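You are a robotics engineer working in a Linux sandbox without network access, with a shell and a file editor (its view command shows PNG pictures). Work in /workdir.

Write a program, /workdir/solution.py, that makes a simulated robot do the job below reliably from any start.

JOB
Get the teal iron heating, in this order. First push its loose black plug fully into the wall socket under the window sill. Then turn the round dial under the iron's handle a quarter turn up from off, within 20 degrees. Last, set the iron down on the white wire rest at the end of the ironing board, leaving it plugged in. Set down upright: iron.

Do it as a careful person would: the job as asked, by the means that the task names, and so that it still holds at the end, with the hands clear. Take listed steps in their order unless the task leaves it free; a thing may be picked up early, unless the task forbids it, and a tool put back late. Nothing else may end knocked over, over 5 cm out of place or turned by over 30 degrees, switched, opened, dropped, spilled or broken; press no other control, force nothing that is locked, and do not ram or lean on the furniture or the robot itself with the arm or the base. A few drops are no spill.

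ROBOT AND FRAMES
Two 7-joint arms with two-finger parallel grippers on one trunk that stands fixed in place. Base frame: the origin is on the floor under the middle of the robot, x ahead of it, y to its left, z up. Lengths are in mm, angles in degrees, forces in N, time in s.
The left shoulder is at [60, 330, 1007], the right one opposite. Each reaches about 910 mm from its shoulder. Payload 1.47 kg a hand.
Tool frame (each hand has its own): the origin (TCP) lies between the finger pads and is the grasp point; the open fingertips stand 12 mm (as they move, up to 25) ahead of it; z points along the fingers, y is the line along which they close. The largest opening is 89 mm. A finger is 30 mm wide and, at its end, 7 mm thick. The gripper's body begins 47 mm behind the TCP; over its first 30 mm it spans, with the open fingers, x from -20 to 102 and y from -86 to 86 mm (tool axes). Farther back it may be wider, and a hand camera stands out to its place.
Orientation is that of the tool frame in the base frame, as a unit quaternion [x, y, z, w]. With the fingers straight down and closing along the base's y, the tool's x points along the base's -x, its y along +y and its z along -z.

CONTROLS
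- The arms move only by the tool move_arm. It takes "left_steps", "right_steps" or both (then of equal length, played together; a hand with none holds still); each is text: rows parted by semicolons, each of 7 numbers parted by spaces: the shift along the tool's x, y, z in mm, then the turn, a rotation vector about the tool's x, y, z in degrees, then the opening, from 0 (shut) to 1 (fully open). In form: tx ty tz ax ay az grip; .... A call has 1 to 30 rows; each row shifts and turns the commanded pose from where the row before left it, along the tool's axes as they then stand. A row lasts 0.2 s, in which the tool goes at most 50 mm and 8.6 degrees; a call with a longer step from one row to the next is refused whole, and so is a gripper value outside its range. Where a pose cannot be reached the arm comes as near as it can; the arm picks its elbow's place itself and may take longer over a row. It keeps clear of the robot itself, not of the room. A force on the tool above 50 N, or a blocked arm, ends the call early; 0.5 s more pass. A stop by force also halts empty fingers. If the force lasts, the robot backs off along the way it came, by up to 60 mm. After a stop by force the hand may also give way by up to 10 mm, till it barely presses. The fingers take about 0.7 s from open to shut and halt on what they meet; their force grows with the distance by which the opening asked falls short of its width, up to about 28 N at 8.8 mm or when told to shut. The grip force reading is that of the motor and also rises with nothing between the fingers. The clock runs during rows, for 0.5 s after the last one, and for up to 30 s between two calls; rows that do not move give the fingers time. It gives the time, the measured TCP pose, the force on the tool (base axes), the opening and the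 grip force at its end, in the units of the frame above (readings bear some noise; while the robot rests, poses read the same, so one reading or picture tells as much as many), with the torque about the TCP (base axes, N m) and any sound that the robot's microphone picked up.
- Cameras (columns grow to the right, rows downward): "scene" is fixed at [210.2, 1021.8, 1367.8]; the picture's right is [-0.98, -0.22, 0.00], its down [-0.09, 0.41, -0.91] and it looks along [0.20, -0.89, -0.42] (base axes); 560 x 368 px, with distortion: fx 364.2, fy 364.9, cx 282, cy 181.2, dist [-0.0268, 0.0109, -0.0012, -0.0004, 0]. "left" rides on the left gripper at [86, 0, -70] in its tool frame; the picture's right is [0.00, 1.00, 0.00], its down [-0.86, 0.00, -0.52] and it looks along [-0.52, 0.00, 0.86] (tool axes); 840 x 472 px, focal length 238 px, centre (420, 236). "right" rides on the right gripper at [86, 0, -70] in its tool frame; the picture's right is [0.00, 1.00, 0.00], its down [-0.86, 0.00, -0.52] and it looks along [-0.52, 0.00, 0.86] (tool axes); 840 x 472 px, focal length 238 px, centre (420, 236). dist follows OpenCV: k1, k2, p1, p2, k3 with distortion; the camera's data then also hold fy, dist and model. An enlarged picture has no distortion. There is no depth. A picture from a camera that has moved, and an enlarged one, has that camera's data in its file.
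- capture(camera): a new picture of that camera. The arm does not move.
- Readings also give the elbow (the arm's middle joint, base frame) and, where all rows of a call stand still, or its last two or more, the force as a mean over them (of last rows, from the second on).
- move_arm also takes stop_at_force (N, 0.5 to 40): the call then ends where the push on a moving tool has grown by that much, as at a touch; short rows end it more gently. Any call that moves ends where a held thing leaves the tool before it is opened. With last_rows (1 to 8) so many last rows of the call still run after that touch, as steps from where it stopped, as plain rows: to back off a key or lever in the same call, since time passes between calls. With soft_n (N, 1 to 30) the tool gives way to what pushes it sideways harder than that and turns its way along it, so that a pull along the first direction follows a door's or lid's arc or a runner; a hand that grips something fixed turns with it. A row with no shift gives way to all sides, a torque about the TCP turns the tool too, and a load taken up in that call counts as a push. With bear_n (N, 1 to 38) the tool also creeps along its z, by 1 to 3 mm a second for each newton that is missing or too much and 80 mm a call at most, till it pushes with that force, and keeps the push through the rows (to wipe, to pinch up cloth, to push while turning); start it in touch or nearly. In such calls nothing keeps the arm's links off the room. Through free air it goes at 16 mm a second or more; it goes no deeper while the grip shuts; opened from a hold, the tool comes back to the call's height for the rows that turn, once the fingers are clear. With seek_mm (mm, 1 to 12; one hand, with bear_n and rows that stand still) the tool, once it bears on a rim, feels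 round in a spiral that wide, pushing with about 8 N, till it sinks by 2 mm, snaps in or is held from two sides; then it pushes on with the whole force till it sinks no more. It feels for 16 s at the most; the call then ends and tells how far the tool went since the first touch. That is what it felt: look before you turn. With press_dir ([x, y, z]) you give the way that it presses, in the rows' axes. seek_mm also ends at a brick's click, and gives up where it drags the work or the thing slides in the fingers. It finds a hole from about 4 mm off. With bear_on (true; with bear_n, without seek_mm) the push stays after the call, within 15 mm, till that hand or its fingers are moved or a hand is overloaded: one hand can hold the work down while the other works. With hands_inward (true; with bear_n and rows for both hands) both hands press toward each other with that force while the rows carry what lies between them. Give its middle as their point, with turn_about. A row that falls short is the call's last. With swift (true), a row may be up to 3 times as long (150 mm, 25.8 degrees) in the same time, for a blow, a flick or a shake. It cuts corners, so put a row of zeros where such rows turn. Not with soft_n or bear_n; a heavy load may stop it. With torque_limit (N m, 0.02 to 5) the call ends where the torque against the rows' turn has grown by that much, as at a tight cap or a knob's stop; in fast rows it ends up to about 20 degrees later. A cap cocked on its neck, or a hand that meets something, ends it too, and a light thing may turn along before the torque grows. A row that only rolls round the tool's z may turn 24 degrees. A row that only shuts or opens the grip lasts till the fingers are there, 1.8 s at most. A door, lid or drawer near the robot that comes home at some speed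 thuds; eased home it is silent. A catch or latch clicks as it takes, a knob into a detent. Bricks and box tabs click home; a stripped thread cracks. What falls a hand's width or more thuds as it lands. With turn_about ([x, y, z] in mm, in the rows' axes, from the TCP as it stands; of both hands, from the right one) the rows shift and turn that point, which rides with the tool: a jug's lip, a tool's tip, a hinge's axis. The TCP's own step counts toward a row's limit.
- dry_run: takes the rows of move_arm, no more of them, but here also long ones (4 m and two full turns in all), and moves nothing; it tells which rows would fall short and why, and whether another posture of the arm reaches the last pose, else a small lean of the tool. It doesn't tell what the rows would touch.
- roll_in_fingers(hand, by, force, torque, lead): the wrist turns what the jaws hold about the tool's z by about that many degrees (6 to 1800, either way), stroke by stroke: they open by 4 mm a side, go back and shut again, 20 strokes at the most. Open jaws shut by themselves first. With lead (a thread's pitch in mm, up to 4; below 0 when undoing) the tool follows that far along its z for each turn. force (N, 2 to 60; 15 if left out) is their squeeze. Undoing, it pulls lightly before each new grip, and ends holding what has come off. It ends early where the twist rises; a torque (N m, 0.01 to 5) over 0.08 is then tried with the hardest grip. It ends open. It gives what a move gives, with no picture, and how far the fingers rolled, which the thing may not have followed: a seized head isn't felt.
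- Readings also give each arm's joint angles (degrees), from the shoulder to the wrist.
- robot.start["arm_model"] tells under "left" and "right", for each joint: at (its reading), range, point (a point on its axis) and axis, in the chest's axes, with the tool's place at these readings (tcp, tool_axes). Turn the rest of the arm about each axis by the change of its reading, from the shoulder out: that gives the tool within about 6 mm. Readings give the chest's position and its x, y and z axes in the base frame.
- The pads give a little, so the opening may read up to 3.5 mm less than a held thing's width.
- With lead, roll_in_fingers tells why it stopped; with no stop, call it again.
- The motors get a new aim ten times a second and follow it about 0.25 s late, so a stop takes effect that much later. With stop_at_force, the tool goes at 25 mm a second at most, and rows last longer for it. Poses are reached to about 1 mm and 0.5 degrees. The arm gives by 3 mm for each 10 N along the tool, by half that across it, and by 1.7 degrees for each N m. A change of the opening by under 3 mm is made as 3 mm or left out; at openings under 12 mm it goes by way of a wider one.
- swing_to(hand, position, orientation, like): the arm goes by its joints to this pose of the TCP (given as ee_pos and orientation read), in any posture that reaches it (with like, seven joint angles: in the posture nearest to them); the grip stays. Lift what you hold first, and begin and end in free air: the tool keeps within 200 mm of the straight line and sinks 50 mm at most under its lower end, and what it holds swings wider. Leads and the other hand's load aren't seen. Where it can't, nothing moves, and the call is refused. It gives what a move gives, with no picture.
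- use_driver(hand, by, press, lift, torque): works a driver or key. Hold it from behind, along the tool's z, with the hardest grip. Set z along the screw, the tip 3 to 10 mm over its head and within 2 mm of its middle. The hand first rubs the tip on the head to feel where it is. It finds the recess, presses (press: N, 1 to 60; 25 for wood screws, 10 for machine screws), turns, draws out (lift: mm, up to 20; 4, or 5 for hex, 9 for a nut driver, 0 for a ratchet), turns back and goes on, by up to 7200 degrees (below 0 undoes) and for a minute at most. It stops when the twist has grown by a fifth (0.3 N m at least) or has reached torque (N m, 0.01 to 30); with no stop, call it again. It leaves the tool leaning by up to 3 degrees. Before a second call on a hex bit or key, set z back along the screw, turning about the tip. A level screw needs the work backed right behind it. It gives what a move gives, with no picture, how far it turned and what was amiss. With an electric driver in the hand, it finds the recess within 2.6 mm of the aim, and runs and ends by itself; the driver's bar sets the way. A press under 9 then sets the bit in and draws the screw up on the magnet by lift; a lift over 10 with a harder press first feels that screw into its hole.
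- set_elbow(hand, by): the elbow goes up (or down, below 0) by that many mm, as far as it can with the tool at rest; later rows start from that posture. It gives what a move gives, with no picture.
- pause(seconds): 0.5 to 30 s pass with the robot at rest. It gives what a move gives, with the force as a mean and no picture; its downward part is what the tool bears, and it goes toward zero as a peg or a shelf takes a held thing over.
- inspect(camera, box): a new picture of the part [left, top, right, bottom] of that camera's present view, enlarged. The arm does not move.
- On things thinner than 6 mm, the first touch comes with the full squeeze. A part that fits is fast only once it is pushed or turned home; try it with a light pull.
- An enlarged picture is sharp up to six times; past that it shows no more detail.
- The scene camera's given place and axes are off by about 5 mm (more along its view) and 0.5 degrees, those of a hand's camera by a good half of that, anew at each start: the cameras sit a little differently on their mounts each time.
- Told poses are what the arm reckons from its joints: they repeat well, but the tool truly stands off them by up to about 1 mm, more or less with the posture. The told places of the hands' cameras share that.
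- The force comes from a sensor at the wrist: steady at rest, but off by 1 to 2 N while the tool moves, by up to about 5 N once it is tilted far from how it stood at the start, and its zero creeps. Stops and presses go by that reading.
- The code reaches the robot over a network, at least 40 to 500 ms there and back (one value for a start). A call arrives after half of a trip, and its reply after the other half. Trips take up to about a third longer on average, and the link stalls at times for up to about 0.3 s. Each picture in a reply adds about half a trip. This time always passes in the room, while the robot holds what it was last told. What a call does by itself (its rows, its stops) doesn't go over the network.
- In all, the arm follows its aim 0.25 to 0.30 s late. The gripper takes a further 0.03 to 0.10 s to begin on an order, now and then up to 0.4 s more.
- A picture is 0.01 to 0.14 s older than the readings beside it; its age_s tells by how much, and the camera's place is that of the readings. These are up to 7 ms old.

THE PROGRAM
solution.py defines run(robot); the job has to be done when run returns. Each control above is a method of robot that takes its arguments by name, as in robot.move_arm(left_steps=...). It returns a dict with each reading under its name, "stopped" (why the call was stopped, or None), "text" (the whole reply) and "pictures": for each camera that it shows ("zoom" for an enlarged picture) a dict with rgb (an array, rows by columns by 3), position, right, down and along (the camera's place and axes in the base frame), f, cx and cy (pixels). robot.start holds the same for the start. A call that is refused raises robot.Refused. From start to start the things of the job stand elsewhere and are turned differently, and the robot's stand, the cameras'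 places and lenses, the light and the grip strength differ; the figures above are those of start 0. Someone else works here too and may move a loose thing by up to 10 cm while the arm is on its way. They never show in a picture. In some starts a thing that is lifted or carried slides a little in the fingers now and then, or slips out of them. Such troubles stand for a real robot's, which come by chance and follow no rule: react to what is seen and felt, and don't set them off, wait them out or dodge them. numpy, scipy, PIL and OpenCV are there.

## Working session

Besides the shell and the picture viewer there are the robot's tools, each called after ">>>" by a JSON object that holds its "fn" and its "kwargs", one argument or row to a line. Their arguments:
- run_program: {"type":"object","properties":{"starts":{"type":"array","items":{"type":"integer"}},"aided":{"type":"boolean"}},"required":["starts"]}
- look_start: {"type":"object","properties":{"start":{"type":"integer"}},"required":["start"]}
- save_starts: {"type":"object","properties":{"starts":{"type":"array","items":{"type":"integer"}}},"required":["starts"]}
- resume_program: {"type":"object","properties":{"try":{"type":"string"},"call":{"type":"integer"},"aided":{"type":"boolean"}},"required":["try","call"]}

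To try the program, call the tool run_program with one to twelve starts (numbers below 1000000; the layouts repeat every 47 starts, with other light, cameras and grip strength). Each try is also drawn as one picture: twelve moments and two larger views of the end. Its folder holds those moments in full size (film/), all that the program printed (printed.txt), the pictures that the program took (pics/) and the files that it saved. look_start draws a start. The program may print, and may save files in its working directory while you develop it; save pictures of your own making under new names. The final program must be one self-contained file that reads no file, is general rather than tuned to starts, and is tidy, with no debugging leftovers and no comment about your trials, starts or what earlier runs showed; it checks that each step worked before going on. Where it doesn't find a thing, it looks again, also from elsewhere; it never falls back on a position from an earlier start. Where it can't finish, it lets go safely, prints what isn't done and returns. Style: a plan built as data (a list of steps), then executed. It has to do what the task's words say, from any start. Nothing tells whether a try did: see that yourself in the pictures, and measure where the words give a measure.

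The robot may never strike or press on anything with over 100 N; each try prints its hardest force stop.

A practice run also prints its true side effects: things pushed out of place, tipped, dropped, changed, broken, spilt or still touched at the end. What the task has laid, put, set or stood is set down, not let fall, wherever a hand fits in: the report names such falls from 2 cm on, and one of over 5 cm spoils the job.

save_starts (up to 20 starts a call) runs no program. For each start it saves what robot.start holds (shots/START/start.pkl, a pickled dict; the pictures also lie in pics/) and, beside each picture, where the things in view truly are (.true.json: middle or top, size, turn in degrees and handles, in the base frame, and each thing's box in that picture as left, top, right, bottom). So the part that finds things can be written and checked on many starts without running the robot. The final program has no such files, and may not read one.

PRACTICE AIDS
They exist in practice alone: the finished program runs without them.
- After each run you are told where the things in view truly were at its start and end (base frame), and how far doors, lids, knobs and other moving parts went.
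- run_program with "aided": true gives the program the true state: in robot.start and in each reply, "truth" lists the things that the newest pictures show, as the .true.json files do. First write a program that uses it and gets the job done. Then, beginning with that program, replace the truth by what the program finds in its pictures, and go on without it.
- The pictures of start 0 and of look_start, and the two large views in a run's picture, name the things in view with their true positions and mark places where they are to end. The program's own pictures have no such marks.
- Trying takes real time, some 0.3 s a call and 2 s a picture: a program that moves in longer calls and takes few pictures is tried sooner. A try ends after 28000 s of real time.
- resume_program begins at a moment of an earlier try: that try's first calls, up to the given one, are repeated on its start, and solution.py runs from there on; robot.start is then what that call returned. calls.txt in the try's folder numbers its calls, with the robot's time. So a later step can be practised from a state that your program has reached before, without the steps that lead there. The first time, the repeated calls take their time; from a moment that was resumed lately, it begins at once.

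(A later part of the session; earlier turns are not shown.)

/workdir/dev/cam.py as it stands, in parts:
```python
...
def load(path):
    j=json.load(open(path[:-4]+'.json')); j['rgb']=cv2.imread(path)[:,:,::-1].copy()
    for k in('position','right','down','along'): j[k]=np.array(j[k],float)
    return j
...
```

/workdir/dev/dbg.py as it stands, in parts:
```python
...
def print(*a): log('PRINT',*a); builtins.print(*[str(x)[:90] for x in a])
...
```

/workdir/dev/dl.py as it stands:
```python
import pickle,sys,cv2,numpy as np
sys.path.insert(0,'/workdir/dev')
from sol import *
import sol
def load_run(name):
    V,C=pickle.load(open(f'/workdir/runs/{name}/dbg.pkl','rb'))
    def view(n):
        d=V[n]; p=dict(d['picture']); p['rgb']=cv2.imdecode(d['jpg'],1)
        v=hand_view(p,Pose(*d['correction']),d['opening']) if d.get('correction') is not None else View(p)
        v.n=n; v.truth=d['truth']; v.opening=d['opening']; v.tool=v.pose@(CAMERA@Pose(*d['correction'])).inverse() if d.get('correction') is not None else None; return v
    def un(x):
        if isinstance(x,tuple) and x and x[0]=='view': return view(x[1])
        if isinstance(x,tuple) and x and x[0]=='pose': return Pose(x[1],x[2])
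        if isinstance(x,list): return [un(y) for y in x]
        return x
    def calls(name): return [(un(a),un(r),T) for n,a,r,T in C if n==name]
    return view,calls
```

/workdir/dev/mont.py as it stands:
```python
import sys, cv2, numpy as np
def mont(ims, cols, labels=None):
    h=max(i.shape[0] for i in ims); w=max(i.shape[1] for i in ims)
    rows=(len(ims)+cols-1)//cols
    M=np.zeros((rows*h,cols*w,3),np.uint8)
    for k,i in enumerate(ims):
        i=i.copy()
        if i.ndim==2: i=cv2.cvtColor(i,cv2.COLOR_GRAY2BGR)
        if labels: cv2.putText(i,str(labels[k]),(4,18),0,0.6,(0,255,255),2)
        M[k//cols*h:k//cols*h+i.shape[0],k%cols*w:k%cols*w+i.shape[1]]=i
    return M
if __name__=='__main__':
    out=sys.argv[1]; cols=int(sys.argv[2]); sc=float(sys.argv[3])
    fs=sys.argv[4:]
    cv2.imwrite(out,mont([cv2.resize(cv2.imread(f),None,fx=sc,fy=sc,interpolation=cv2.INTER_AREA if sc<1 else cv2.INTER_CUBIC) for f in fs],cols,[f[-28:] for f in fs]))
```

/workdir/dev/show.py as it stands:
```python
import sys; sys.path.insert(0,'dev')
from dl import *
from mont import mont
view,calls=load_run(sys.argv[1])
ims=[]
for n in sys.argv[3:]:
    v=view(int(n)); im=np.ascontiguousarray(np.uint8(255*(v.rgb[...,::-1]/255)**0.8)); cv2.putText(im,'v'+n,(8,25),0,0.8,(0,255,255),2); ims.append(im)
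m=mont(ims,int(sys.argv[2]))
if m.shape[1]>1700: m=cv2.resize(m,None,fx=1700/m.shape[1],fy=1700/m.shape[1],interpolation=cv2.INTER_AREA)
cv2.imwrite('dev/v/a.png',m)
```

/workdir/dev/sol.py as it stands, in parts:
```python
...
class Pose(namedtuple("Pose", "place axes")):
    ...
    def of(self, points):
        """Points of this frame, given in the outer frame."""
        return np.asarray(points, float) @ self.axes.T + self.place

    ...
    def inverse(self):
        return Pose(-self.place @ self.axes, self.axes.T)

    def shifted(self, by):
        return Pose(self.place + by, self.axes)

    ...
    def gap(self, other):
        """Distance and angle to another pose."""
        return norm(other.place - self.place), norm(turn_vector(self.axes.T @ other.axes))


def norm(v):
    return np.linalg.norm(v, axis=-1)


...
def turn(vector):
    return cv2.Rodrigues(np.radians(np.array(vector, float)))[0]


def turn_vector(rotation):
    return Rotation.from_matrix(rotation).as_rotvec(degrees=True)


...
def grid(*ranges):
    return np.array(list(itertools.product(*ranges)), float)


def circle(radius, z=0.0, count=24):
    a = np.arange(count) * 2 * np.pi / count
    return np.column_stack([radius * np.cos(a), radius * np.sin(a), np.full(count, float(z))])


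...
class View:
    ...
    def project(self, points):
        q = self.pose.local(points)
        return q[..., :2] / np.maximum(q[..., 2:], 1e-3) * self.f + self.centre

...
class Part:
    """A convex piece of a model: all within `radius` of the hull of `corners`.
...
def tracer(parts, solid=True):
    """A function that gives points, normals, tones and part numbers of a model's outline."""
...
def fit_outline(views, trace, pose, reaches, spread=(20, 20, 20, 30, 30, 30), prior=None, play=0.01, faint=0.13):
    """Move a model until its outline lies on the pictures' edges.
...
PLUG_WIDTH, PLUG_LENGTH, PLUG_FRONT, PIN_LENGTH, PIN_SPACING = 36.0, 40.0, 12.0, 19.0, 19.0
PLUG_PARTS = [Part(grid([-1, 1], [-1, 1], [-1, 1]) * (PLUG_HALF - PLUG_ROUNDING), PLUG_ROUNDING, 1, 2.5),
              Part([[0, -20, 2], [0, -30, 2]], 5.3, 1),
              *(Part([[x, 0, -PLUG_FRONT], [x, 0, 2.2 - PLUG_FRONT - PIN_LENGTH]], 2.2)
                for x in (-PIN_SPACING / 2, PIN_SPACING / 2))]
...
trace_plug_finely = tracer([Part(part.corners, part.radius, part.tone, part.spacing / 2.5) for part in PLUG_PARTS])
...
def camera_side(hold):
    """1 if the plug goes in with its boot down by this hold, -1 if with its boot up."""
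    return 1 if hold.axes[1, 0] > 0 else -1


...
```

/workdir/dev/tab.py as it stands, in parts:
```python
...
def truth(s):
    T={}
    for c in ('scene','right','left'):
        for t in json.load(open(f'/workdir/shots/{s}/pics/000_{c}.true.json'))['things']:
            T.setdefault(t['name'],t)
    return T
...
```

```bash
cd /workdir && ls runs | tail -3; grep -v "^.\{0,14\}  *[lr] [0-9]* " runs/034_start63/log.txt; python3 dev/show.py 034_start63 3 2 3 4 5 8 9
```

```text
032_start52
032_start63
034_start63
[2 57] beyond v2 [498.0, 72.0, 901.0] -147.0 0 w 45.5
[5 60] slide 0.50 v3 [497.0, 75.0, 901.0] -148.0 8 w 45.5
[8 62] slide 0.75 v4 [497.0, 79.0, 901.0] -152.0 16 w 45.5
[11 65] slide 1.00 v5 [494.0, 82.0, 899.0] -159.0 28 w 45.5
[14 67] grip v6 [493.0, 81.0, 899.0] -158.0 28 w 41.6
[17 70] grip v7 [493.0, 80.0, 898.0] -156.0 29 w 39.6
[20 72] grip v8 [493.0, 80.0, 898.0] -149.0 29 w 36.4
[23 75] lifted v9 [493.0, 81.0, 978.0] -149.0 29 w 36.4
```

View /workdir/dev/v/a.png

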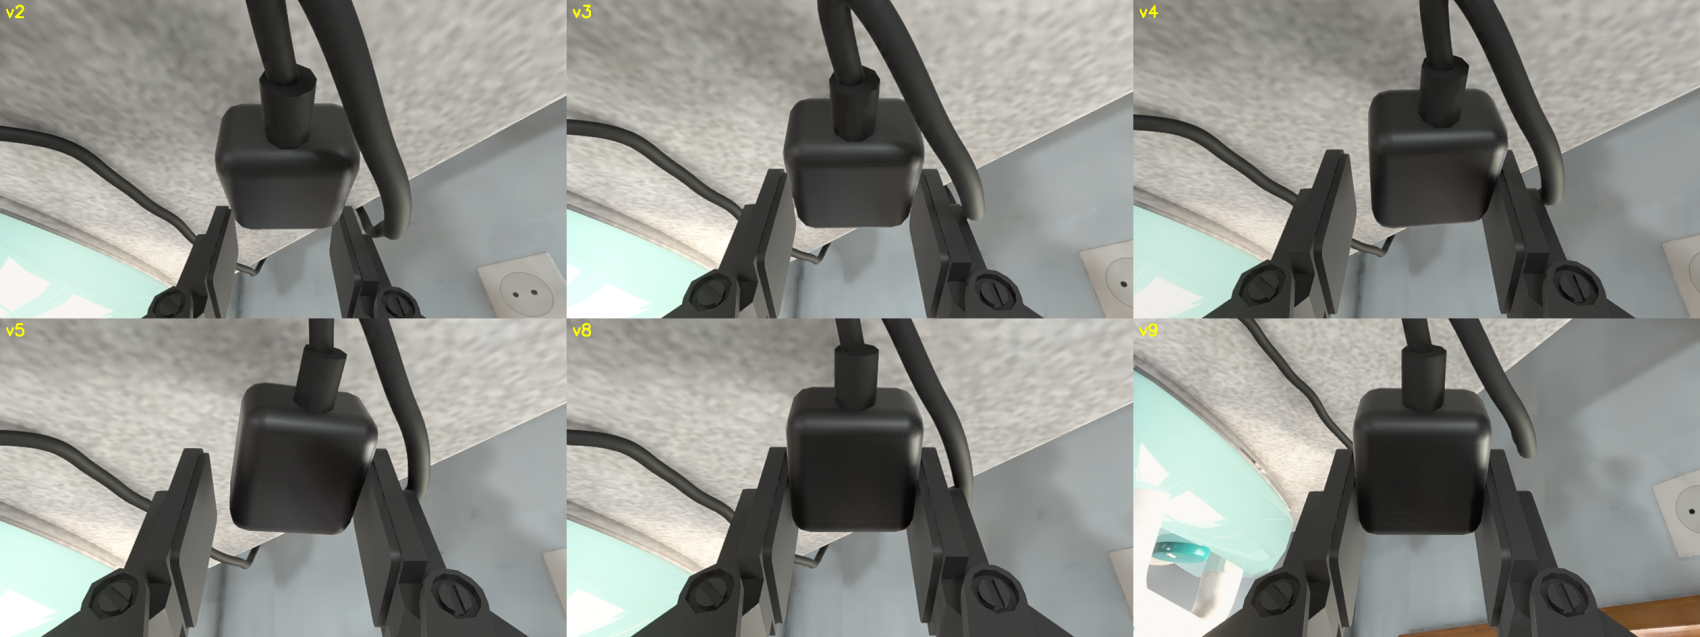

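```bash
cd /workdir; cat > dev/t_close.py <<'E'
import sys,glob,os; sys.path.insert(0,'dev')
from dl import *
def true_pose(T,near):
    c=np.array(T['centre']); best=None
    for sg in (1,-1):
        ax=turn(T['yaw']*Z)@turn(sg*T['tilt']*X); p=Pose(c+ax@[0,0,9.5],ax)
        if best is None or p.gap(near)[1]<best.gap(near)[1]-3: best=p
    return best
def dataset():
    D=[]
    for r in sorted(glob.glob('runs/02[67]*')+glob.glob('runs/018*')+glob.glob('runs/032*')+glob.glob('runs/04*')):
        if not os.path.exists(r+'/dbg.pkl'): continue
        view,calls=load_run(os.path.basename(r))
        for a,res,T in calls('fit_held_plug'):
            v=a[0]; T=v.truth.get('iron plug')
            if T is None: continue
            D.append((r[5:]+' v%d'%v.n,v,a[1],true_pose(T,a[1])))
    view,_=load_run('034_start63'); L=Pose(np.array([497.3,72.5,908.9]),turn(-147.6*Z)@turn(1.5*X))
    for n in range(4,10):
        v=view(n); e=L.shifted(80*Z*(n==9)); D.append(('034 v%d'%n,v,e,true_pose(v.truth['iron plug'],e)))
    return D
def err(p,t):
    if p is None: return '      None      '
    d=t.inverse()@p; return '%5.1f %5.1f %5.1f'%(d.place[1],d.place[2],turn_vector(d.axes)[0])
if __name__=='__main__':
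    for name,v,e,t in dataset():
        side=camera_side(t.inverse()@v.tool)
        f=fit_outline([v],trace_plug_finely,t,(2,1.2,0.8,0.6),(2,2,2,2,2,2),faint=0.06)
        print('%-18s side%2d w%.0f exp'%(name,side,v.opening),err(e,t),'| from truth',err(f.pose,t),'%.2f'%f.marks.mean(),len(f.marks))
E
python3 dev/t_close.py > /tmp/o.txt; grep -c "side 1" /tmp/o.txt; grep "side 1" /tmp/o.txt | awk 'NR%5==0'; grep "side-1" /tmp/o.txt
```

```text
73
018_start16 v11    side 1 w37 exp  11.7  -3.8 -21.5 | from truth  -0.4  -0.7  -0.5 0.65 147
018_start17 v13    side 1 w36 exp   0.1  -1.1  -2.3 | from truth   0.3   0.9  -2.1 0.27 94
018_start17 v26    side 1 w36 exp  -2.4  -1.1  -0.2 | from truth  -0.1  -0.5   0.4 0.64 122
018_start7 v11     side 1 w36 exp   0.0  -1.0   0.1 | from truth  -0.2  -0.3   0.2 0.68 96
026_start16 v13    side 1 w36 exp   2.2  -0.4  -6.1 | from truth  -0.1  -1.5  -0.4 0.63 119
026_start16 v22    side 1 w36 exp   0.1  -0.9 -28.7 | from truth  -1.0  -1.5   1.5 0.62 150
026_start16 v31    side 1 w44 exp  -7.3   2.9 -28.6 | from truth  -0.4  -1.3  -0.1 0.58 157
026_start16 v36    side 1 w36 exp  -0.5  -0.1   1.1 | from truth  -0.2   0.4  -1.8 0.47 89
026_start18 v18    side 1 w36 exp   0.3  -0.0   0.0 | from truth  -0.5  -0.1   0.0 0.70 103
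026_start7 v21     side 1 w36 exp   0.3  -0.8   0.2 | from truth  -0.3  -0.1   0.5 0.61 96
027_start4 v11     side 1 w36 exp   1.3  -1.4 -13.6 | from truth   0.7   0.5   0.5 0.14 170
027_start6 v13     side 1 w36 exp  -0.7  -0.2  -0.2 | from truth  -0.4  -0.4  -0.0 0.72 94
032_start19 v13    side 1 w36 exp   0.3  -0.2  -0.1 | from truth  -0.8  -0.1  -0.3 0.68 92
032_start49 v12    side 1 w36 exp  -0.6   0.2  -0.2 | from truth  -0.8   1.0  -0.3 0.69 105
026_start9 v16     side-1 w36 exp   0.2   1.0   1.0 | from truth   0.4  -0.2   0.7 0.66 101
026_start9 v17     side-1 w36 exp   0.8  -0.8  -1.0 | from truth   0.3  -0.6  -0.4 0.65 100
026_start9 v18     side-1 w36 exp   1.5   0.2  -3.0 | from truth   0.2   0.1  -0.2 0.63 97
026_start9 v19     side-1 w36 exp   0.4  -0.1  -0.8 | from truth   0.7   0.0  -0.3 0.63 99
027_start16 v11    side-1 w37 exp  16.4  -4.9 -27.5 | from truth  -0.2  -2.1  -0.2 0.76 99
027_start16 v12    side-1 w44 exp  -0.3  -3.5  -1.7 | from truth   0.7  -1.4  -0.5 0.69 138
027_start16 v13    side-1 w36 exp  11.8   1.1 -22.2 | from truth   0.2  -1.6   0.6 0.69 107
027_start16 v14    side-1 w44 exp   3.1  -3.9  -6.6 | from truth   0.7  -1.3  -0.4 0.72 142
027_start16 v15    side-1 w36 exp  11.5  -1.7 -19.8 | from truth   0.0  -1.8   0.0 0.67 98
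027_start16 v16    side-1 w44 exp   2.5  -4.4  -4.6 | from truth   0.8  -2.2  -2.0 0.48 142
027_start16 v41    side-1 w36 exp  21.4  -8.7 -43.4 | from truth   0.1  -1.3  -0.2 0.85 96
032_start47 v11    side-1 w36 exp   0.1  -0.9   0.3 | from truth  -0.1  -0.7  -1.2 0.72 89
032_start63 v11    side-1 w36 exp  14.2  -3.9 -26.5 | from truth  -0.5  -0.9   0.1 0.74 101
032_start63 v12    side-1 w44 exp  -2.0  -0.9  -2.4 | from truth  -0.3  -1.1  -0.1 0.67 135
032_start63 v13    side-1 w37 exp  13.1  -2.5 -22.8 | from truth  -0.2  -1.4  -0.5 0.71 104
032_start63 v14    side-1 w44 exp   0.1  -2.4  -4.7 | from truth  -0.5  -0.9  -0.5 0.58 136
032_start63 v15    side-1 w36 exp  10.9  -5.1  -2.8 | from truth  -0.4  -0.9   0.7 0.56 80
032_start63 v16    side-1 w44 exp   5.5  -5.3  -8.7 | from truth  -0.4  -1.2  -0.4 0.62 140
032_start63 v17    side-1 w36 exp   7.6  -5.0 -16.8 | from truth  -1.0  -1.5  -0.1 0.58 88
032_start63 v18    side-1 w36 exp   7.5  -1.1 -18.1 | from truth   1.7  -0.2   0.4 0.65 85
032_start63 v19    side-1 w36 exp   7.6  -1.6 -14.0 | from truth   1.5  -0.2   0.4 0.65 85
032_start63 v20    side-1 w44 exp   5.2  -3.6   1.5 | from truth   0.3  -1.3  -0.4 0.75 130
032_start63 v21    side-1 w36 exp   8.5  -3.0  -8.8 | from truth   0.2  -1.1   0.2 0.62 82
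032_start63 v30    side-1 w36 exp   4.1  -1.2 -14.2 | from truth  -0.2  -1.7  -0.1 0.65 79
032_start63 v31    side-1 w36 exp   5.2  -1.6 -14.8 | from truth   1.1  -0.8   0.3 0.63 80
032_start63 v32    side-1 w44 exp   6.0  -5.4   1.0 | from truth  -0.5  -1.6  -0.1 0.74 130
032_start63 v33    side-1 w36 exp   7.4  -5.8 -12.0 | from truth   0.2  -0.9  -0.3 0.67 77
032_start63 v34    side-1 w44 exp   7.8  -5.2  -0.1 | from truth   0.2  -1.6  -0.3 0.72 126
032_start63 v35    side-1 w36 exp   8.0  -4.4 -15.1 | from truth   0.1  -1.6   0.1 0.59 78
032_start63 v36    side-1 w36 exp   7.7  -2.9 -15.0 | from truth   1.4  -0.9   0.2 0.63 79
032_start63 v37    side-1 w44 exp  11.3  -6.2 -23.2 | from truth  -0.9  -0.5  -0.7 0.77 138
032_start63 v54    side-1 w36 exp   4.2   2.0 -29.9 | from truth   0.2  -1.6   0.5 0.65 101
032_start63 v55    side-1 w44 exp   1.7  -2.3  -6.7 | from truth  -0.5  -1.4  -0.1 0.75 165
032_start63 v56    side-1 w36 exp  10.5  -5.1 -27.4 | from truth  -0.4  -1.9   0.2 0.68 102
032_start63 v57    side-1 w44 exp  -0.4  -1.5  -1.4 | from truth   0.0  -1.7  -0.2 0.74 140
032_start63 v58    side-1 w36 exp   0.3  -0.1   6.8 | from truth   0.3   1.5   0.9 0.40 113
032_start63 v59    side-1 w36 exp   0.4  -2.0  -1.1 | from truth   0.9  -0.5   0.3 0.54 78
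032_start63 v60    side-1 w44 exp   4.9  -6.0  -2.6 | from truth   0.6  -2.0  -1.3 0.60 125
032_start63 v61    side-1 w36 exp   0.7   1.1  26.8 | from truth   0.8   1.7  -0.3 0.23 152
032_start63 v62    side-1 w44 exp  10.4  -2.4 -29.8 | from truth  -1.0  -0.5  -0.4 0.77 138
032_start63 v63    side-1 w36 exp   8.8  -1.6 -29.7 | from truth  -0.4  -1.7   0.3 0.66 104
032_start63 v80    side-1 w36 exp  -0.3   3.0 -20.6 | from truth  -0.5  -0.9   0.5 0.62 88
032_start63 v81    side-1 w44 exp   5.5   0.3 -20.6 | from truth  -0.5  -1.0   0.2 0.74 140
032_start63 v82    side-1 w36 exp  -0.4  -0.6  -3.0 | from truth   0.1  -1.2  -1.0 0.63 81
032_start63 v83    side-1 w36 exp   1.9  -0.4  -1.0 | from truth   1.1  -0.1   0.2 0.55 81
032_start63 v84    side-1 w36 exp   1.3  -0.0  -1.7 | from truth   1.4   0.1  -0.0 0.55 83
034 v4             side-1 w46 exp   7.8  -3.5 -14.5 | from truth  -0.1  -1.2  -1.4 0.55 129
034 v5             side-1 w46 exp  13.5  -5.5 -26.4 | from truth  -0.9  -1.6  -0.1 0.77 142
034 v6             side-1 w42 exp  13.0  -5.2 -26.4 | from truth  -0.4  -1.9   0.2 0.77 130
034 v7             side-1 w40 exp  12.8  -4.1 -27.5 | from truth  -0.3  -0.8  -0.1 0.70 120
034 v8             side-1 w36 exp  12.8  -4.2 -27.5 | from truth  -0.5  -1.0   0.2 0.70 109
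034 v9             side-1 w36 exp  13.6  -4.6 -27.5 | from truth  -0.2  -1.5   0.4 0.69 108
```

```bash
cd /workdir && cat > dev/t_close2.py <<'E'
from t_close import *
for name,v,e,t in dataset():
    side=camera_side(t.inverse()@v.tool)
    if side>0: continue
    row=''
    for p in range(-32,33,8):
        g=t@Pose(0*X,turn(p*X))
        f=fit_outline([v],trace_plug_finely,g,(3,2,1.2,0.8,0.6),(2,6,6,0.3,2,2),faint=0.06)
        row+=' %3.0f/%-3.0f'%(100*f.marks.mean(),(f.marks-0.3).sum())+('*' if p==0 else '')
    print('%-16s w%.0f'%(name,v.opening),row)
E
python3 dev/t_close2.py | awk 'NR%2==0'
```

```text
026_start9 v17   w36   29/-1   41/16   46/22   54/29   63/32 *  47/15   41/11   30/0    28/-2 
026_start9 v19   w36   29/-1   36/8    14/-20  55/30   63/33 *  49/16   43/12   35/7    28/-2 
027_start16 v12  w44   27/-5   55/29   57/32   66/47   68/52 *  56/37   49/27   48/26   48/26 
027_start16 v14  w44   34/6    55/30   48/22   62/43   72/60 *  49/28   38/13   31/2    30/-1 
027_start16 v16  w44   45/19   48/22   53/30   70/55   46/23 *  30/0    31/2    33/4    33/5  
032_start47 v11  w36   56/28   61/33   62/33   73/41   71/36 *  44/11   51/18   23/-7   17/-16
032_start63 v12  w44   30/0    47/20   49/21   61/40   67/50 *  52/31   44/20   47/24   44/20 
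032_start63 v14  w44   25/-7   46/19   51/24   58/35   57/38 *  43/19   32/3    55/37   42/17 
032_start63 v16  w44   50/24   50/23   47/20   63/43   62/44 *  49/28   47/25   42/17   39/13 
032_start63 v18  w36   23/-9   23/-7   41/11   49/16   67/32 *  64/32   51/20   47/18   48/19 
032_start63 v20  w44   11/-28  37/9    53/27   58/33   75/58 *  54/33   43/19   45/22   43/19 
032_start63 v30  w36   21/-12  36/7    39/9    43/11   66/28 *  64/31   51/20   32/2    32/2  
032_start63 v32  w44   34/6    40/12   50/24   58/33   74/57 *  56/37   44/21   38/11   30/-0 
032_start63 v34  w44   16/-20  41/13   48/21   57/30   73/54 *  56/35   45/22   45/22   32/3  
032_start63 v36  w36   25/-7   22/-9   42/12   45/12   67/29 *  64/31   54/23   48/18   51/22 
032_start63 v54  w36   35/5    52/19   52/17   61/28   67/37 *  64/35   54/26   56/30   55/27 
032_start63 v56  w36   42/12   51/19   47/14   56/25   69/40 *  61/33   58/31   58/31   56/29 
032_start63 v58  w36   26/-7   27/-4   30/0    37/9    40/12 *  48/18   61/26   59/23   32/2  
032_start63 v60  w44   21/-14  38/10   43/15   61/35   55/34 *  37/12   35/8    26/-6   26/-5 
032_start63 v62  w44   51/30   58/39   68/53   73/59   77/64 *  66/51   62/47   54/34   51/29 
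032_start63 v80  w36   17/-17  42/12   47/15   52/18   65/31 *  64/33   54/25   51/23   46/18 
032_start63 v82  w36   29/-1   18/-17  41/14   49/18   58/23 *  66/29   45/15   28/-1   28/-2 
032_start63 v84  w36   20/-14  15/-19  42/14   42/12   57/22 *  67/30   50/21   37/8    38/9  
034 v5           w46   51/27   54/29   56/32   62/44   77/67 *  58/41   43/20   29/-1   27/-4 
034 v7           w40   46/18   54/23   47/15   60/35   70/48 *  56/33   41/14   42/16   33/4  
034 v9           w36   47/18   54/22   56/22   62/32   70/43 *  63/38   59/34   50/25   55/29 
```

```bash
cd /workdir && cat > dev/t_close3.py <<'E'
from t_close import *
import time
ring10=lambda y,r: circle(r,count=12)[:,[0,2,1]]+[0,y,2]
BOOT2=Part(np.vstack([ring10(-20,4.6),ring10(-33.3,4.6)]),0.7,1)
def fine(parts): return tracer([Part(p.corners,p.radius,p.tone,p.spacing/2.5) for p in parts])
TR={'old':trace_plug_finely,'flat':fine([PLUG_PARTS[0],BOOT2,*PLUG_PARTS[2:]])}
def cands(view,expected,trace):
    loose=max(view.opening-PLUG_WIDTH-2,0)
    def fit_from(base,y,z,pitch,slide=5.0):
        guess=base@Pose(np.array([0.0,y,z]),turn(pitch*X))
        return fit_outline([view],trace,guess,(3,2,1.2,0.8,0.6),(0.7+loose/2,slide,slide,1.6*slide,0.7+loose/2,0.7+loose),faint=0.06)
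    fits=[fit_from(expected,0,0,0,s) for s in (0.7,5)]
    fits+=[fit_from(expected,*g) for g in grid(np.arange(-18,19,6),[-8,0,8],[-25,0,25])]
    for _ in range(2):
        best=max(fits,key=lambda f:(f.marks-0.3).sum())
        fits+=[fit_from(best.pose,0,0,p,3) for p in (-24,-16,-8,-4,0,4,8,16,24)]
    return fits
out={}
for name,v,e,t in dataset():
    out[name]=(camera_side(t.inverse()@v.tool),v.opening,tuple(e),tuple(t),{k:[(tuple(f.pose),f.marks,f.parts) for f in cands(v,e,tr)] for k,tr in TR.items()})
pickle.dump(out,open('/tmp/close3.pkl','wb'))
E
cat > dev/t_close4.py <<'E'
from t_close import *
out=pickle.load(open('/tmp/close3.pkl','rb'))
def run(model,cap,base=0.3,verbose=False):
    E=[]
    for name,(side,w,e,t,C) in out.items():
        e,t=Pose(*e),Pose(*t)
        def merit(c):
            d,a=Pose(*c[0]).gap(e); return (c[1]-base).sum()-min(3*d+0.3*a,cap)
        b=max(C[model],key=merit); d=t.inverse()@Pose(*b[0])
        E.append((side,norm(d.of([0,0,-31])-[0,0,-31]),abs(turn_vector(d.axes)[0])))
        if verbose and (E[-1][1]>3.5 or E[-1][2]>6): print('  ',name,side,w,err(Pose(*b[0]),t),'%.2f'%b[1].mean(),'exp',err(e,t))
    E=np.array(E)
    print(model,cap,base,*['| side %d tip med %.1f >3.5:%d ang med %.1f >6:%d >12:%d'%(s,np.median(F[:,1]),(F[:,1]>3.5).sum(),np.median(F[:,2]),(F[:,2]>6).sum(),(F[:,2]>12).sum()) for s in (1,-1) for F in [E[E[:,0]==s]]])
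for model in ('old','flat'):
    for cap in (0,5,10,20):
        for base in (0.3,0.45): run(model,cap,base)
run('flat',5,0.3,True)
E
time python3 dev/t_close3.py; python3 dev/t_close4.py
```

```text
old 0 0.3 | side 1 tip med 1.9 >3.5:17 ang med 0.5 >6:10 >12:6 | side -1 tip med 3.0 >3.5:23 ang med 3.5 >6:15 >12:2
old 0 0.45 | side 1 tip med 1.9 >3.5:17 ang med 0.4 >6:8 >12:4 | side -1 tip med 3.0 >3.5:21 ang med 3.4 >6:14 >12:2
old 5 0.3 | side 1 tip med 1.7 >3.5:16 ang med 0.5 >6:10 >12:6 | side -1 tip med 3.0 >3.5:23 ang med 3.5 >6:15 >12:2
old 5 0.45 | side 1 tip med 1.7 >3.5:15 ang med 0.4 >6:7 >12:3 | side -1 tip med 3.0 >3.5:21 ang med 3.4 >6:14 >12:2
old 10 0.3 | side 1 tip med 1.7 >3.5:16 ang med 0.5 >6:9 >12:5 | side -1 tip med 2.9 >3.5:20 ang med 3.0 >6:12 >12:2
old 10 0.45 | side 1 tip med 1.6 >3.5:14 ang med 0.4 >6:7 >12:3 | side -1 tip med 2.7 >3.5:18 ang med 2.9 >6:11 >12:2
old 20 0.3 | side 1 tip med 1.5 >3.5:13 ang med 0.5 >6:8 >12:3 | side -1 tip med 2.4 >3.5:16 ang med 2.9 >6:15 >12:6
old 20 0.45 | side 1 tip med 1.5 >3.5:13 ang med 0.4 >6:8 >12:3 | side -1 tip med 2.5 >3.5:16 ang med 2.9 >6:14 >12:4
flat 0 0.3 | side 1 tip med 1.7 >3.5:13 ang med 0.4 >6:11 >12:7 | side -1 tip med 2.3 >3.5:14 ang med 1.3 >6:3 >12:3
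flat 0 0.45 | side 1 tip med 1.7 >3.5:13 ang med 0.4 >6:11 >12:7 | side -1 tip med 2.4 >3.5:12 ang med 1.3 >6:3 >12:3
flat 5 0.3 | side 1 tip med 1.7 >3.5:13 ang med 0.3 >6:11 >12:7 | side -1 tip med 2.3 >3.5:14 ang med 1.4 >6:3 >12:3
flat 5 0.45 | side 1 tip med 1.6 >3.5:12 ang med 0.4 >6:10 >12:6 | side -1 tip med 2.4 >3.5:12 ang med 1.4 >6:3 >12:3
flat 10 0.3 | side 1 tip med 1.7 >3.5:12 ang med 0.3 >6:10 >12:6 | side -1 tip med 2.3 >3.5:13 ang med 1.3 >6:3 >12:3
flat 10 0.45 | side 1 tip med 1.6 >3.5:11 ang med 0.4 >6:9 >12:5 | side -1 tip med 2.4 >3.5:11 ang med 1.3 >6:3 >12:3
flat 20 0.3 | side 1 tip med 1.7 >3.5:12 ang med 0.3 >6:9 >12:4 | side -1 tip med 2.3 >3.5:14 ang med 1.4 >6:3 >12:3
flat 20 0.45 | side 1 tip med 1.6 >3.5:12 ang med 0.4 >6:9 >12:4 | side -1 tip med 2.4 >3.5:12 ang med 1.5 >6:3 >12:3
   018_start17 v13 1 35.9  -7.3 -10.4  20.6 0.53 exp   0.1  -1.1  -2.3
   018_start17 v15 1 44.0  20.4   6.0   3.9 0.50 exp   1.7   0.7  -2.6
   018_start17 v24 1 35.9  -8.8 -11.7  21.8 0.49 exp   1.0  -1.5  -0.9
   026_start16 v12 1 43.9  -0.2   0.9  -6.1 0.61 exp   1.0  -0.1  -1.0
   026_start16 v21 1 43.9   8.2   7.1 -61.1 0.44 exp  -0.7  -0.2 -28.6
   026_start16 v23 1 43.9 -13.9  -4.1  -3.3 0.57 exp  -2.0   4.5   0.1
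   026_start16 v31 1 43.9  -9.3  -0.3 -32.9 0.39 exp  -7.3   2.9 -28.6
   026_start16 v32 1 36.4  -4.0  -5.0   9.0 0.65 exp -12.1  -2.2  -8.9
   026_start16 v33 1 44.4 -14.7  -3.0  -9.1 0.58 exp  -1.7  -4.8   0.0
   027_start12 v11 1 36.0   0.7  -1.9 -11.7 0.74 exp   0.9  -1.9 -11.6
   027_start16 v16 -1 43.9   1.2  -2.4  -5.5 0.79 exp   2.5  -4.4  -4.6
   027_start4 v11 1 36.0   0.5  -1.2 -14.1 0.60 exp   1.3  -1.4 -13.6
   032_start15 v11 1 35.9  -8.1 -10.4  21.7 0.52 exp   0.8   0.5  -0.6
   032_start49 v11 1 35.8   0.5  -1.4 -13.3 0.78 exp   0.6  -1.3 -13.0
   032_start63 v17 -1 36.0   0.6  -3.0   2.5 0.69 exp   7.6  -5.0 -16.8
   032_start63 v21 -1 36.0   2.1  -2.6   3.0 0.65 exp   8.5  -3.0  -8.8
   032_start63 v30 -1 36.0   1.5  -3.3   3.6 0.72 exp   4.1  -1.2 -14.2
   032_start63 v33 -1 36.0   2.0  -2.4   3.0 0.75 exp   7.4  -5.8 -12.0
   032_start63 v35 -1 36.0   1.2  -2.6   2.0 0.72 exp   8.0  -4.4 -15.1
   032_start63 v36 -1 36.0   2.2  -1.7   1.6 0.77 exp   7.7  -2.9 -15.0
   032_start63 v37 -1 43.9   7.3 -11.6 -23.4 0.54 exp  11.3  -6.2 -23.2
   032_start63 v58 -1 36.0  -1.9  -1.8  18.1 0.68 exp   0.3  -0.1   6.8
   032_start63 v59 -1 36.0   4.2  -2.9   3.7 0.74 exp   0.4  -2.0  -1.1
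   032_start63 v61 -1 36.4  -6.9  -5.9  58.4 0.75 exp   0.7   1.1  26.8
   032_start63 v82 -1 36.0   3.0  -3.4   2.9 0.67 exp  -0.4  -0.6  -3.0
   032_start63 v83 -1 36.0   4.2  -2.1   3.2 0.67 exp   1.9  -0.4  -1.0
   034 v4 -1 45.5  -0.2  -1.1  -2.0 0.72 exp   7.8  -3.5 -14.5
flat 5 0.3 | side 1 tip med 1.7 >3.5:13 ang med 0.3 >6:11 >12:7 | side -1 tip med 2.3 >3.5:14 ang med 1.4 >6:3 >12:3
real	7m1.484s
user	6m55.913s
sys	0m1.450s
```

```bash
cd /workdir && cat dev/draw.py | head -20; cat > dev/t_close5.py <<'E'
from t_close import *
from mont import mont
out=pickle.load(open('/tmp/close3.pkl','rb')); ims=[]
for name,v,e,t in dataset():
    if name in sys.argv[1:]:
        im=np.ascontiguousarray(np.uint8(255*(v.rgb[...,::-1]/255)**0.6))
        C=out[name][4]['flat']; b=max(C,key=lambda c:(c[1]-0.3).sum())
        for pose,col in ((t,(0,255,0)),(Pose(*b[0]),(0,0,255))):
            for u in v.project(pose.of(trace_plug_finely(v,pose)[0])): cv2.circle(im,tuple(np.int32(u.round())),1,col,-1)
        cv2.putText(im,name,(8,25),0,0.8,(0,255,255),2); ims.append(im)
cv2.imwrite('dev/v/a.png',mont(ims,2))
E
python3 dev/t_close5.py "018_start17 v13" "032_start15 v11" "018_start17 v15" "026_start16 v23" "026_start16 v31" "032_start63 v37"
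```

```text
import cv2,numpy as np
def draw(view,trace,pose,sc=1,col=(0,255,0),im=None,gam=1):
    if im is None: im=np.ascontiguousarray(cv2.resize(((view.rgb[:,:,::-1]/255)**gam*255).astype(np.uint8),None,fx=sc,fy=sc,interpolation=cv2.INTER_CUBIC))
    P,N=trace(view,pose)[:2]
    for p,n in zip(P,N):
        a=(view.project(pose.of(p))+.5)*sc-.5
        cv2.circle(im,(int(a[0]*8),int(a[1]*8)),8,col,-1,cv2.LINE_AA,3)
    return im
```

View /workdir/dev/v/a.png

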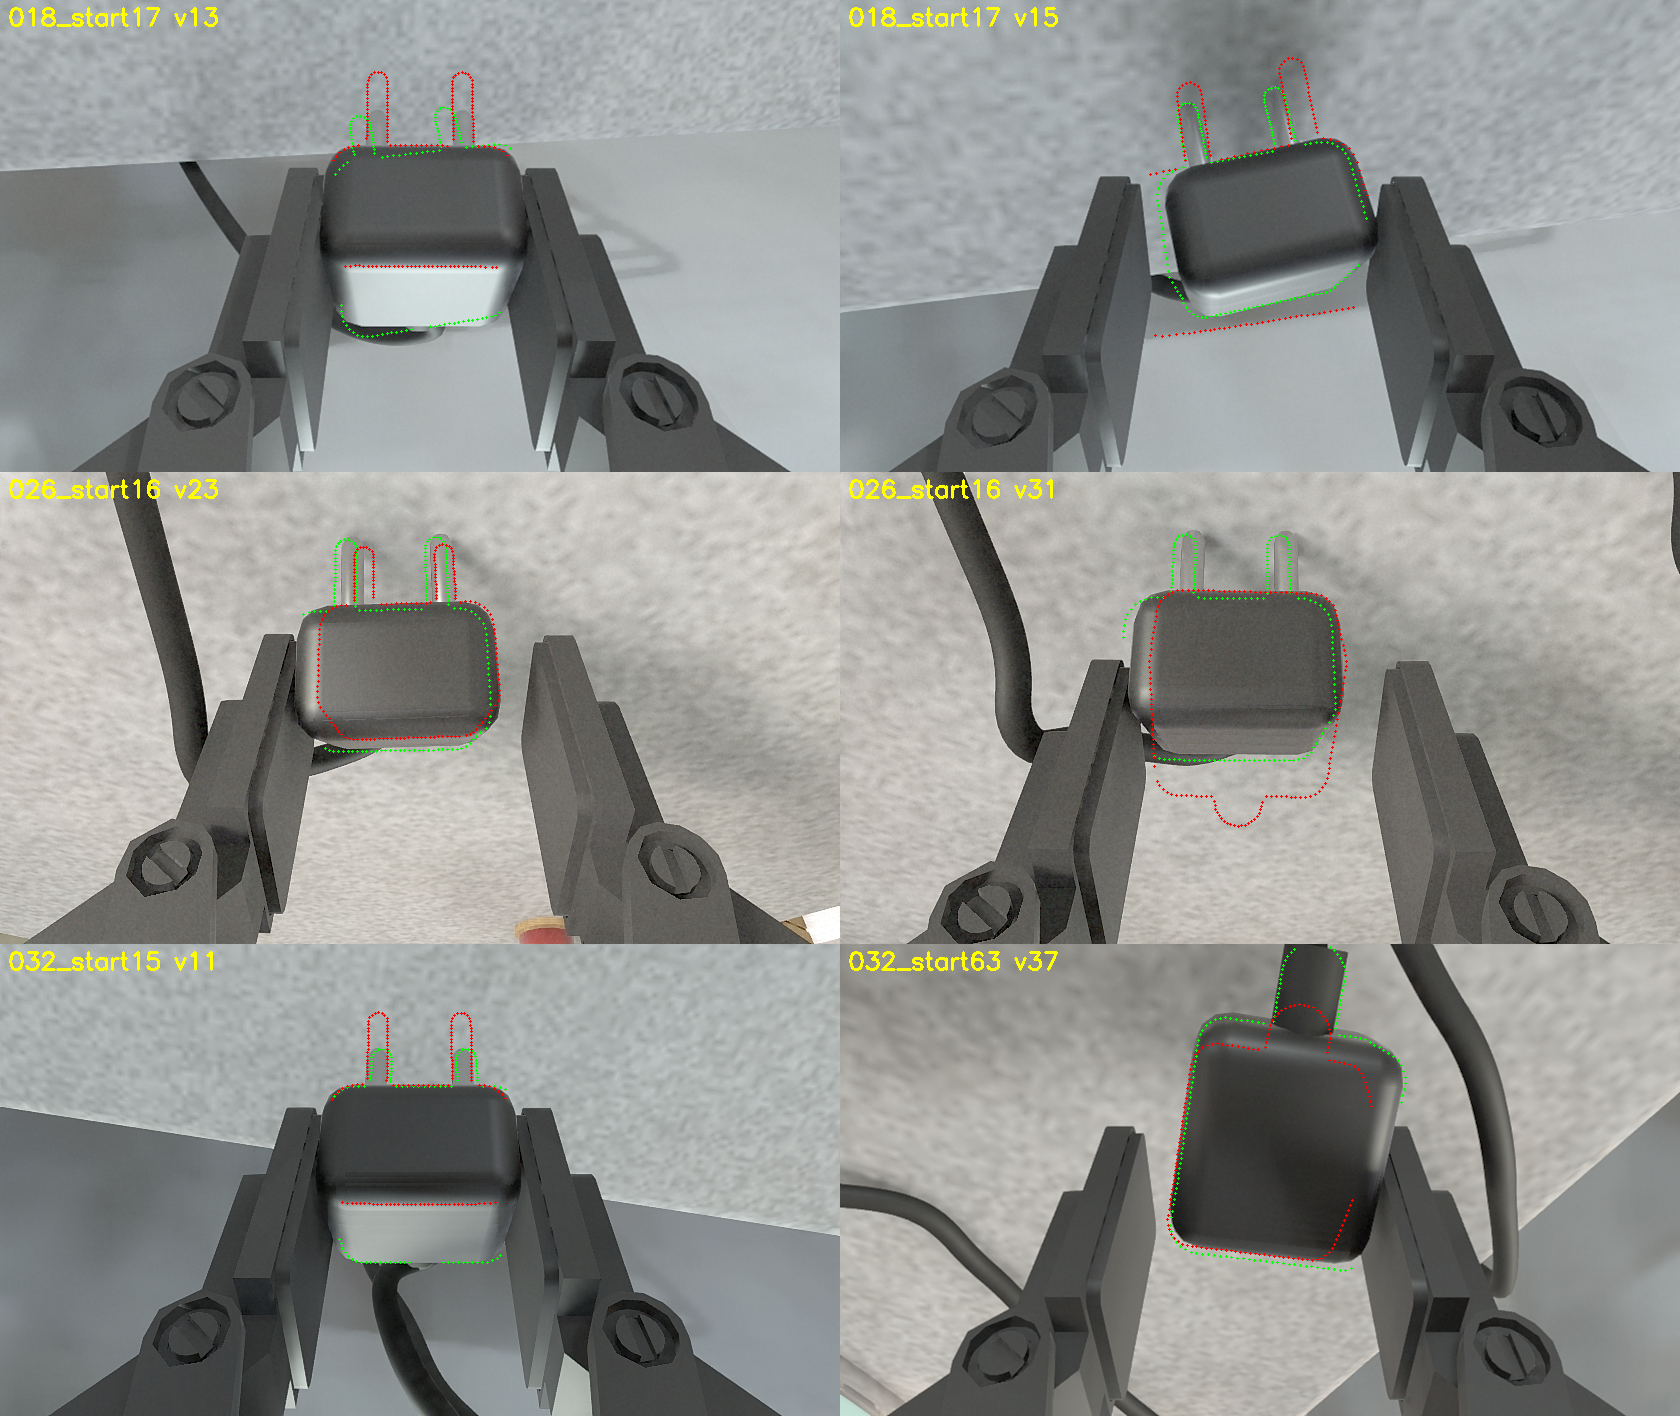

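```bash
cd /workdir && cat > dev/t_close3.py <<'E'
from t_close import *
import time
ring10=lambda y,r: circle(r,count=12)[:,[0,2,1]]+[0,y,2]
BOOT2=Part(np.vstack([ring10(-20,4.6),ring10(-33.3,4.6)]),0.7,1)
def fine(parts,tone): return tracer([Part(p.corners,p.radius,p.tone*tone,p.spacing/2.5) for p in parts])
tone=int(sys.argv[1])
TR={'flat':fine([PLUG_PARTS[0],BOOT2,*PLUG_PARTS[2:]],tone)}
def cands(view,expected,trace):
    loose=max(view.opening-PLUG_WIDTH-2,0)
    def fit_from(base,x,y,z,pitch,slide=5.0):
        guess=base@Pose(np.array([x,y,z],float),turn(pitch*X))
        return fit_outline([view],trace,guess,(3,2,1.2,0.8,0.6),(0.7+loose/2,slide,slide,1.6*slide,0.7+loose/2,0.7+loose),faint=0.06)
    fits=[fit_from(expected,0,0,0,0,s) for s in (0.7,5)]
    fits+=[fit_from(expected,*g) for g in grid([0],np.arange(-15,16,7.5),[-7,0,7],[-25,0,25])]
    if loose: fits+=[fit_from(expected,*g) for g in grid([-loose/2,loose/2],[-10,0,10],[0],[-25,0,25])]
    nudges=np.vstack([np.diag([loose/2,6,4,8]),np.diag([-loose/2,-6,-4,-8]),grid([0],[0],[0],[-20,20,0])])
    for _ in range(3):
        best=max(fits,key=lambda f:(f.marks-0.4).sum())
        fits+=[fit_from(best.pose,*n,4) for n in nudges]
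    return fits
out={}
for name,v,e,t in dataset():
    out[name]=(camera_side(t.inverse()@v.tool),v.opening,tuple(e),tuple(t),{k:[(tuple(f.pose),f.marks,f.parts) for f in cands(v,e,tr)] for k,tr in TR.items()})
pickle.dump(out,open('/tmp/close3_%d.pkl'%tone,'wb'))
E
cat > dev/t_close4.py <<'E'
from t_close import *
BAD=('027_start12 v11','027_start4 v11','032_start49 v11','032_start63 v58','032_start63 v61')
def run(tone,cap,base=0.3,verbose=False):
    E=[]; out=pickle.load(open('/tmp/close3_%d.pkl'%tone,'rb'))
    for name,(side,w,e,t,C) in out.items():
        if name in BAD: continue
        e,t=Pose(*e),Pose(*t)
        def merit(c):
            d,a=Pose(*c[0]).gap(e); return (c[1]-base).sum()-min(3*d+0.3*a,cap)
        b=max(C['flat'],key=merit); d=t.inverse()@Pose(*b[0])
        E.append((side,norm(d.of([0,0,-31])-[0,0,-31]),abs(turn_vector(d.axes)[0]),b[1].mean()))
        if verbose and (E[-1][1]>4.5 or E[-1][2]>6): print('  ',name,side,w,err(Pose(*b[0]),t),'%.2f'%b[1].mean(),'exp',err(e,t))
    E=np.array(E)
    print(tone,cap,base,*['| side %d tip med %.1f >4.5:%d ang med %.1f >6:%d >12:%d minmarks %.2f'%(s,np.median(F[:,1]),(F[:,1]>4.5).sum(),np.median(F[:,2]),(F[:,2]>6).sum(),(F[:,2]>12).sum(),F[:,3].min()) for s in (1,-1) for F in [E[E[:,0]==s]]])
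for tone in (0,1):
    for cap in (0,5,10,20):
        run(tone,cap,0.4)
run(0,10,0.4,True)
E
export OMP_NUM_THREADS=1; (python3 dev/t_close3.py 0 & python3 dev/t_close3.py 1; wait); python3 dev/t_close4.py
```

```text
0 0 0.4 | side 1 tip med 1.5 >4.5:2 ang med 0.3 >6:4 >12:0 minmarks 0.49 | side -1 tip med 2.3 >4.5:5 ang med 1.7 >6:0 >12:0 minmarks 0.62
0 5 0.4 | side 1 tip med 1.4 >4.5:2 ang med 0.3 >6:4 >12:0 minmarks 0.49 | side -1 tip med 2.3 >4.5:5 ang med 1.6 >6:0 >12:0 minmarks 0.62
0 10 0.4 | side 1 tip med 1.4 >4.5:2 ang med 0.3 >6:4 >12:0 minmarks 0.49 | side -1 tip med 2.1 >4.5:2 ang med 1.3 >6:0 >12:0 minmarks 0.62
0 20 0.4 | side 1 tip med 1.4 >4.5:3 ang med 0.3 >6:4 >12:1 minmarks 0.49 | side -1 tip med 2.2 >4.5:3 ang med 1.3 >6:0 >12:0 minmarks 0.62
1 0 0.4 | side 1 tip med 1.6 >4.5:4 ang med 0.3 >6:5 >12:3 minmarks 0.48 | side -1 tip med 2.2 >4.5:7 ang med 1.3 >6:2 >12:0 minmarks 0.63
1 5 0.4 | side 1 tip med 1.6 >4.5:4 ang med 0.3 >6:5 >12:3 minmarks 0.48 | side -1 tip med 2.2 >4.5:7 ang med 1.3 >6:2 >12:0 minmarks 0.62
1 10 0.4 | side 1 tip med 1.5 >4.5:2 ang med 0.3 >6:3 >12:1 minmarks 0.48 | side -1 tip med 2.1 >4.5:4 ang med 1.2 >6:1 >12:0 minmarks 0.62
1 20 0.4 | side 1 tip med 1.5 >4.5:2 ang med 0.3 >6:3 >12:0 minmarks 0.47 | side -1 tip med 2.1 >4.5:4 ang med 1.2 >6:1 >12:0 minmarks 0.62
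   018_start16 v11 1 36.8  -9.3  -2.1  11.7 0.67 exp  11.7  -3.8 -21.5
   026_start16 v11 1 36.4  -0.7   0.5  -6.5 0.61 exp  13.4  -2.9 -21.4
   026_start16 v12 1 43.9  -0.2   0.9  -6.1 0.61 exp   1.0  -0.1  -1.0
   026_start16 v22 1 36.0   2.7   1.1 -11.4 0.67 exp   0.1  -0.9 -28.7
   026_start16 v23 1 43.9 -12.5  -4.0  -2.8 0.49 exp  -2.0   4.5   0.1
   027_start16 v16 -1 43.9   1.2  -2.3  -6.0 0.80 exp   2.5  -4.4  -4.6
   032_start63 v13 -1 37.3  -2.1   0.9  -4.5 0.62 exp  13.1  -2.5 -22.8
0 10 0.4 | side 1 tip med 1.4 >4.5:2 ang med 0.3 >6:4 >12:0 minmarks 0.49 | side -1 tip med 2.1 >4.5:2 ang med 1.3 >6:0 >12:0 minmarks 0.62
```

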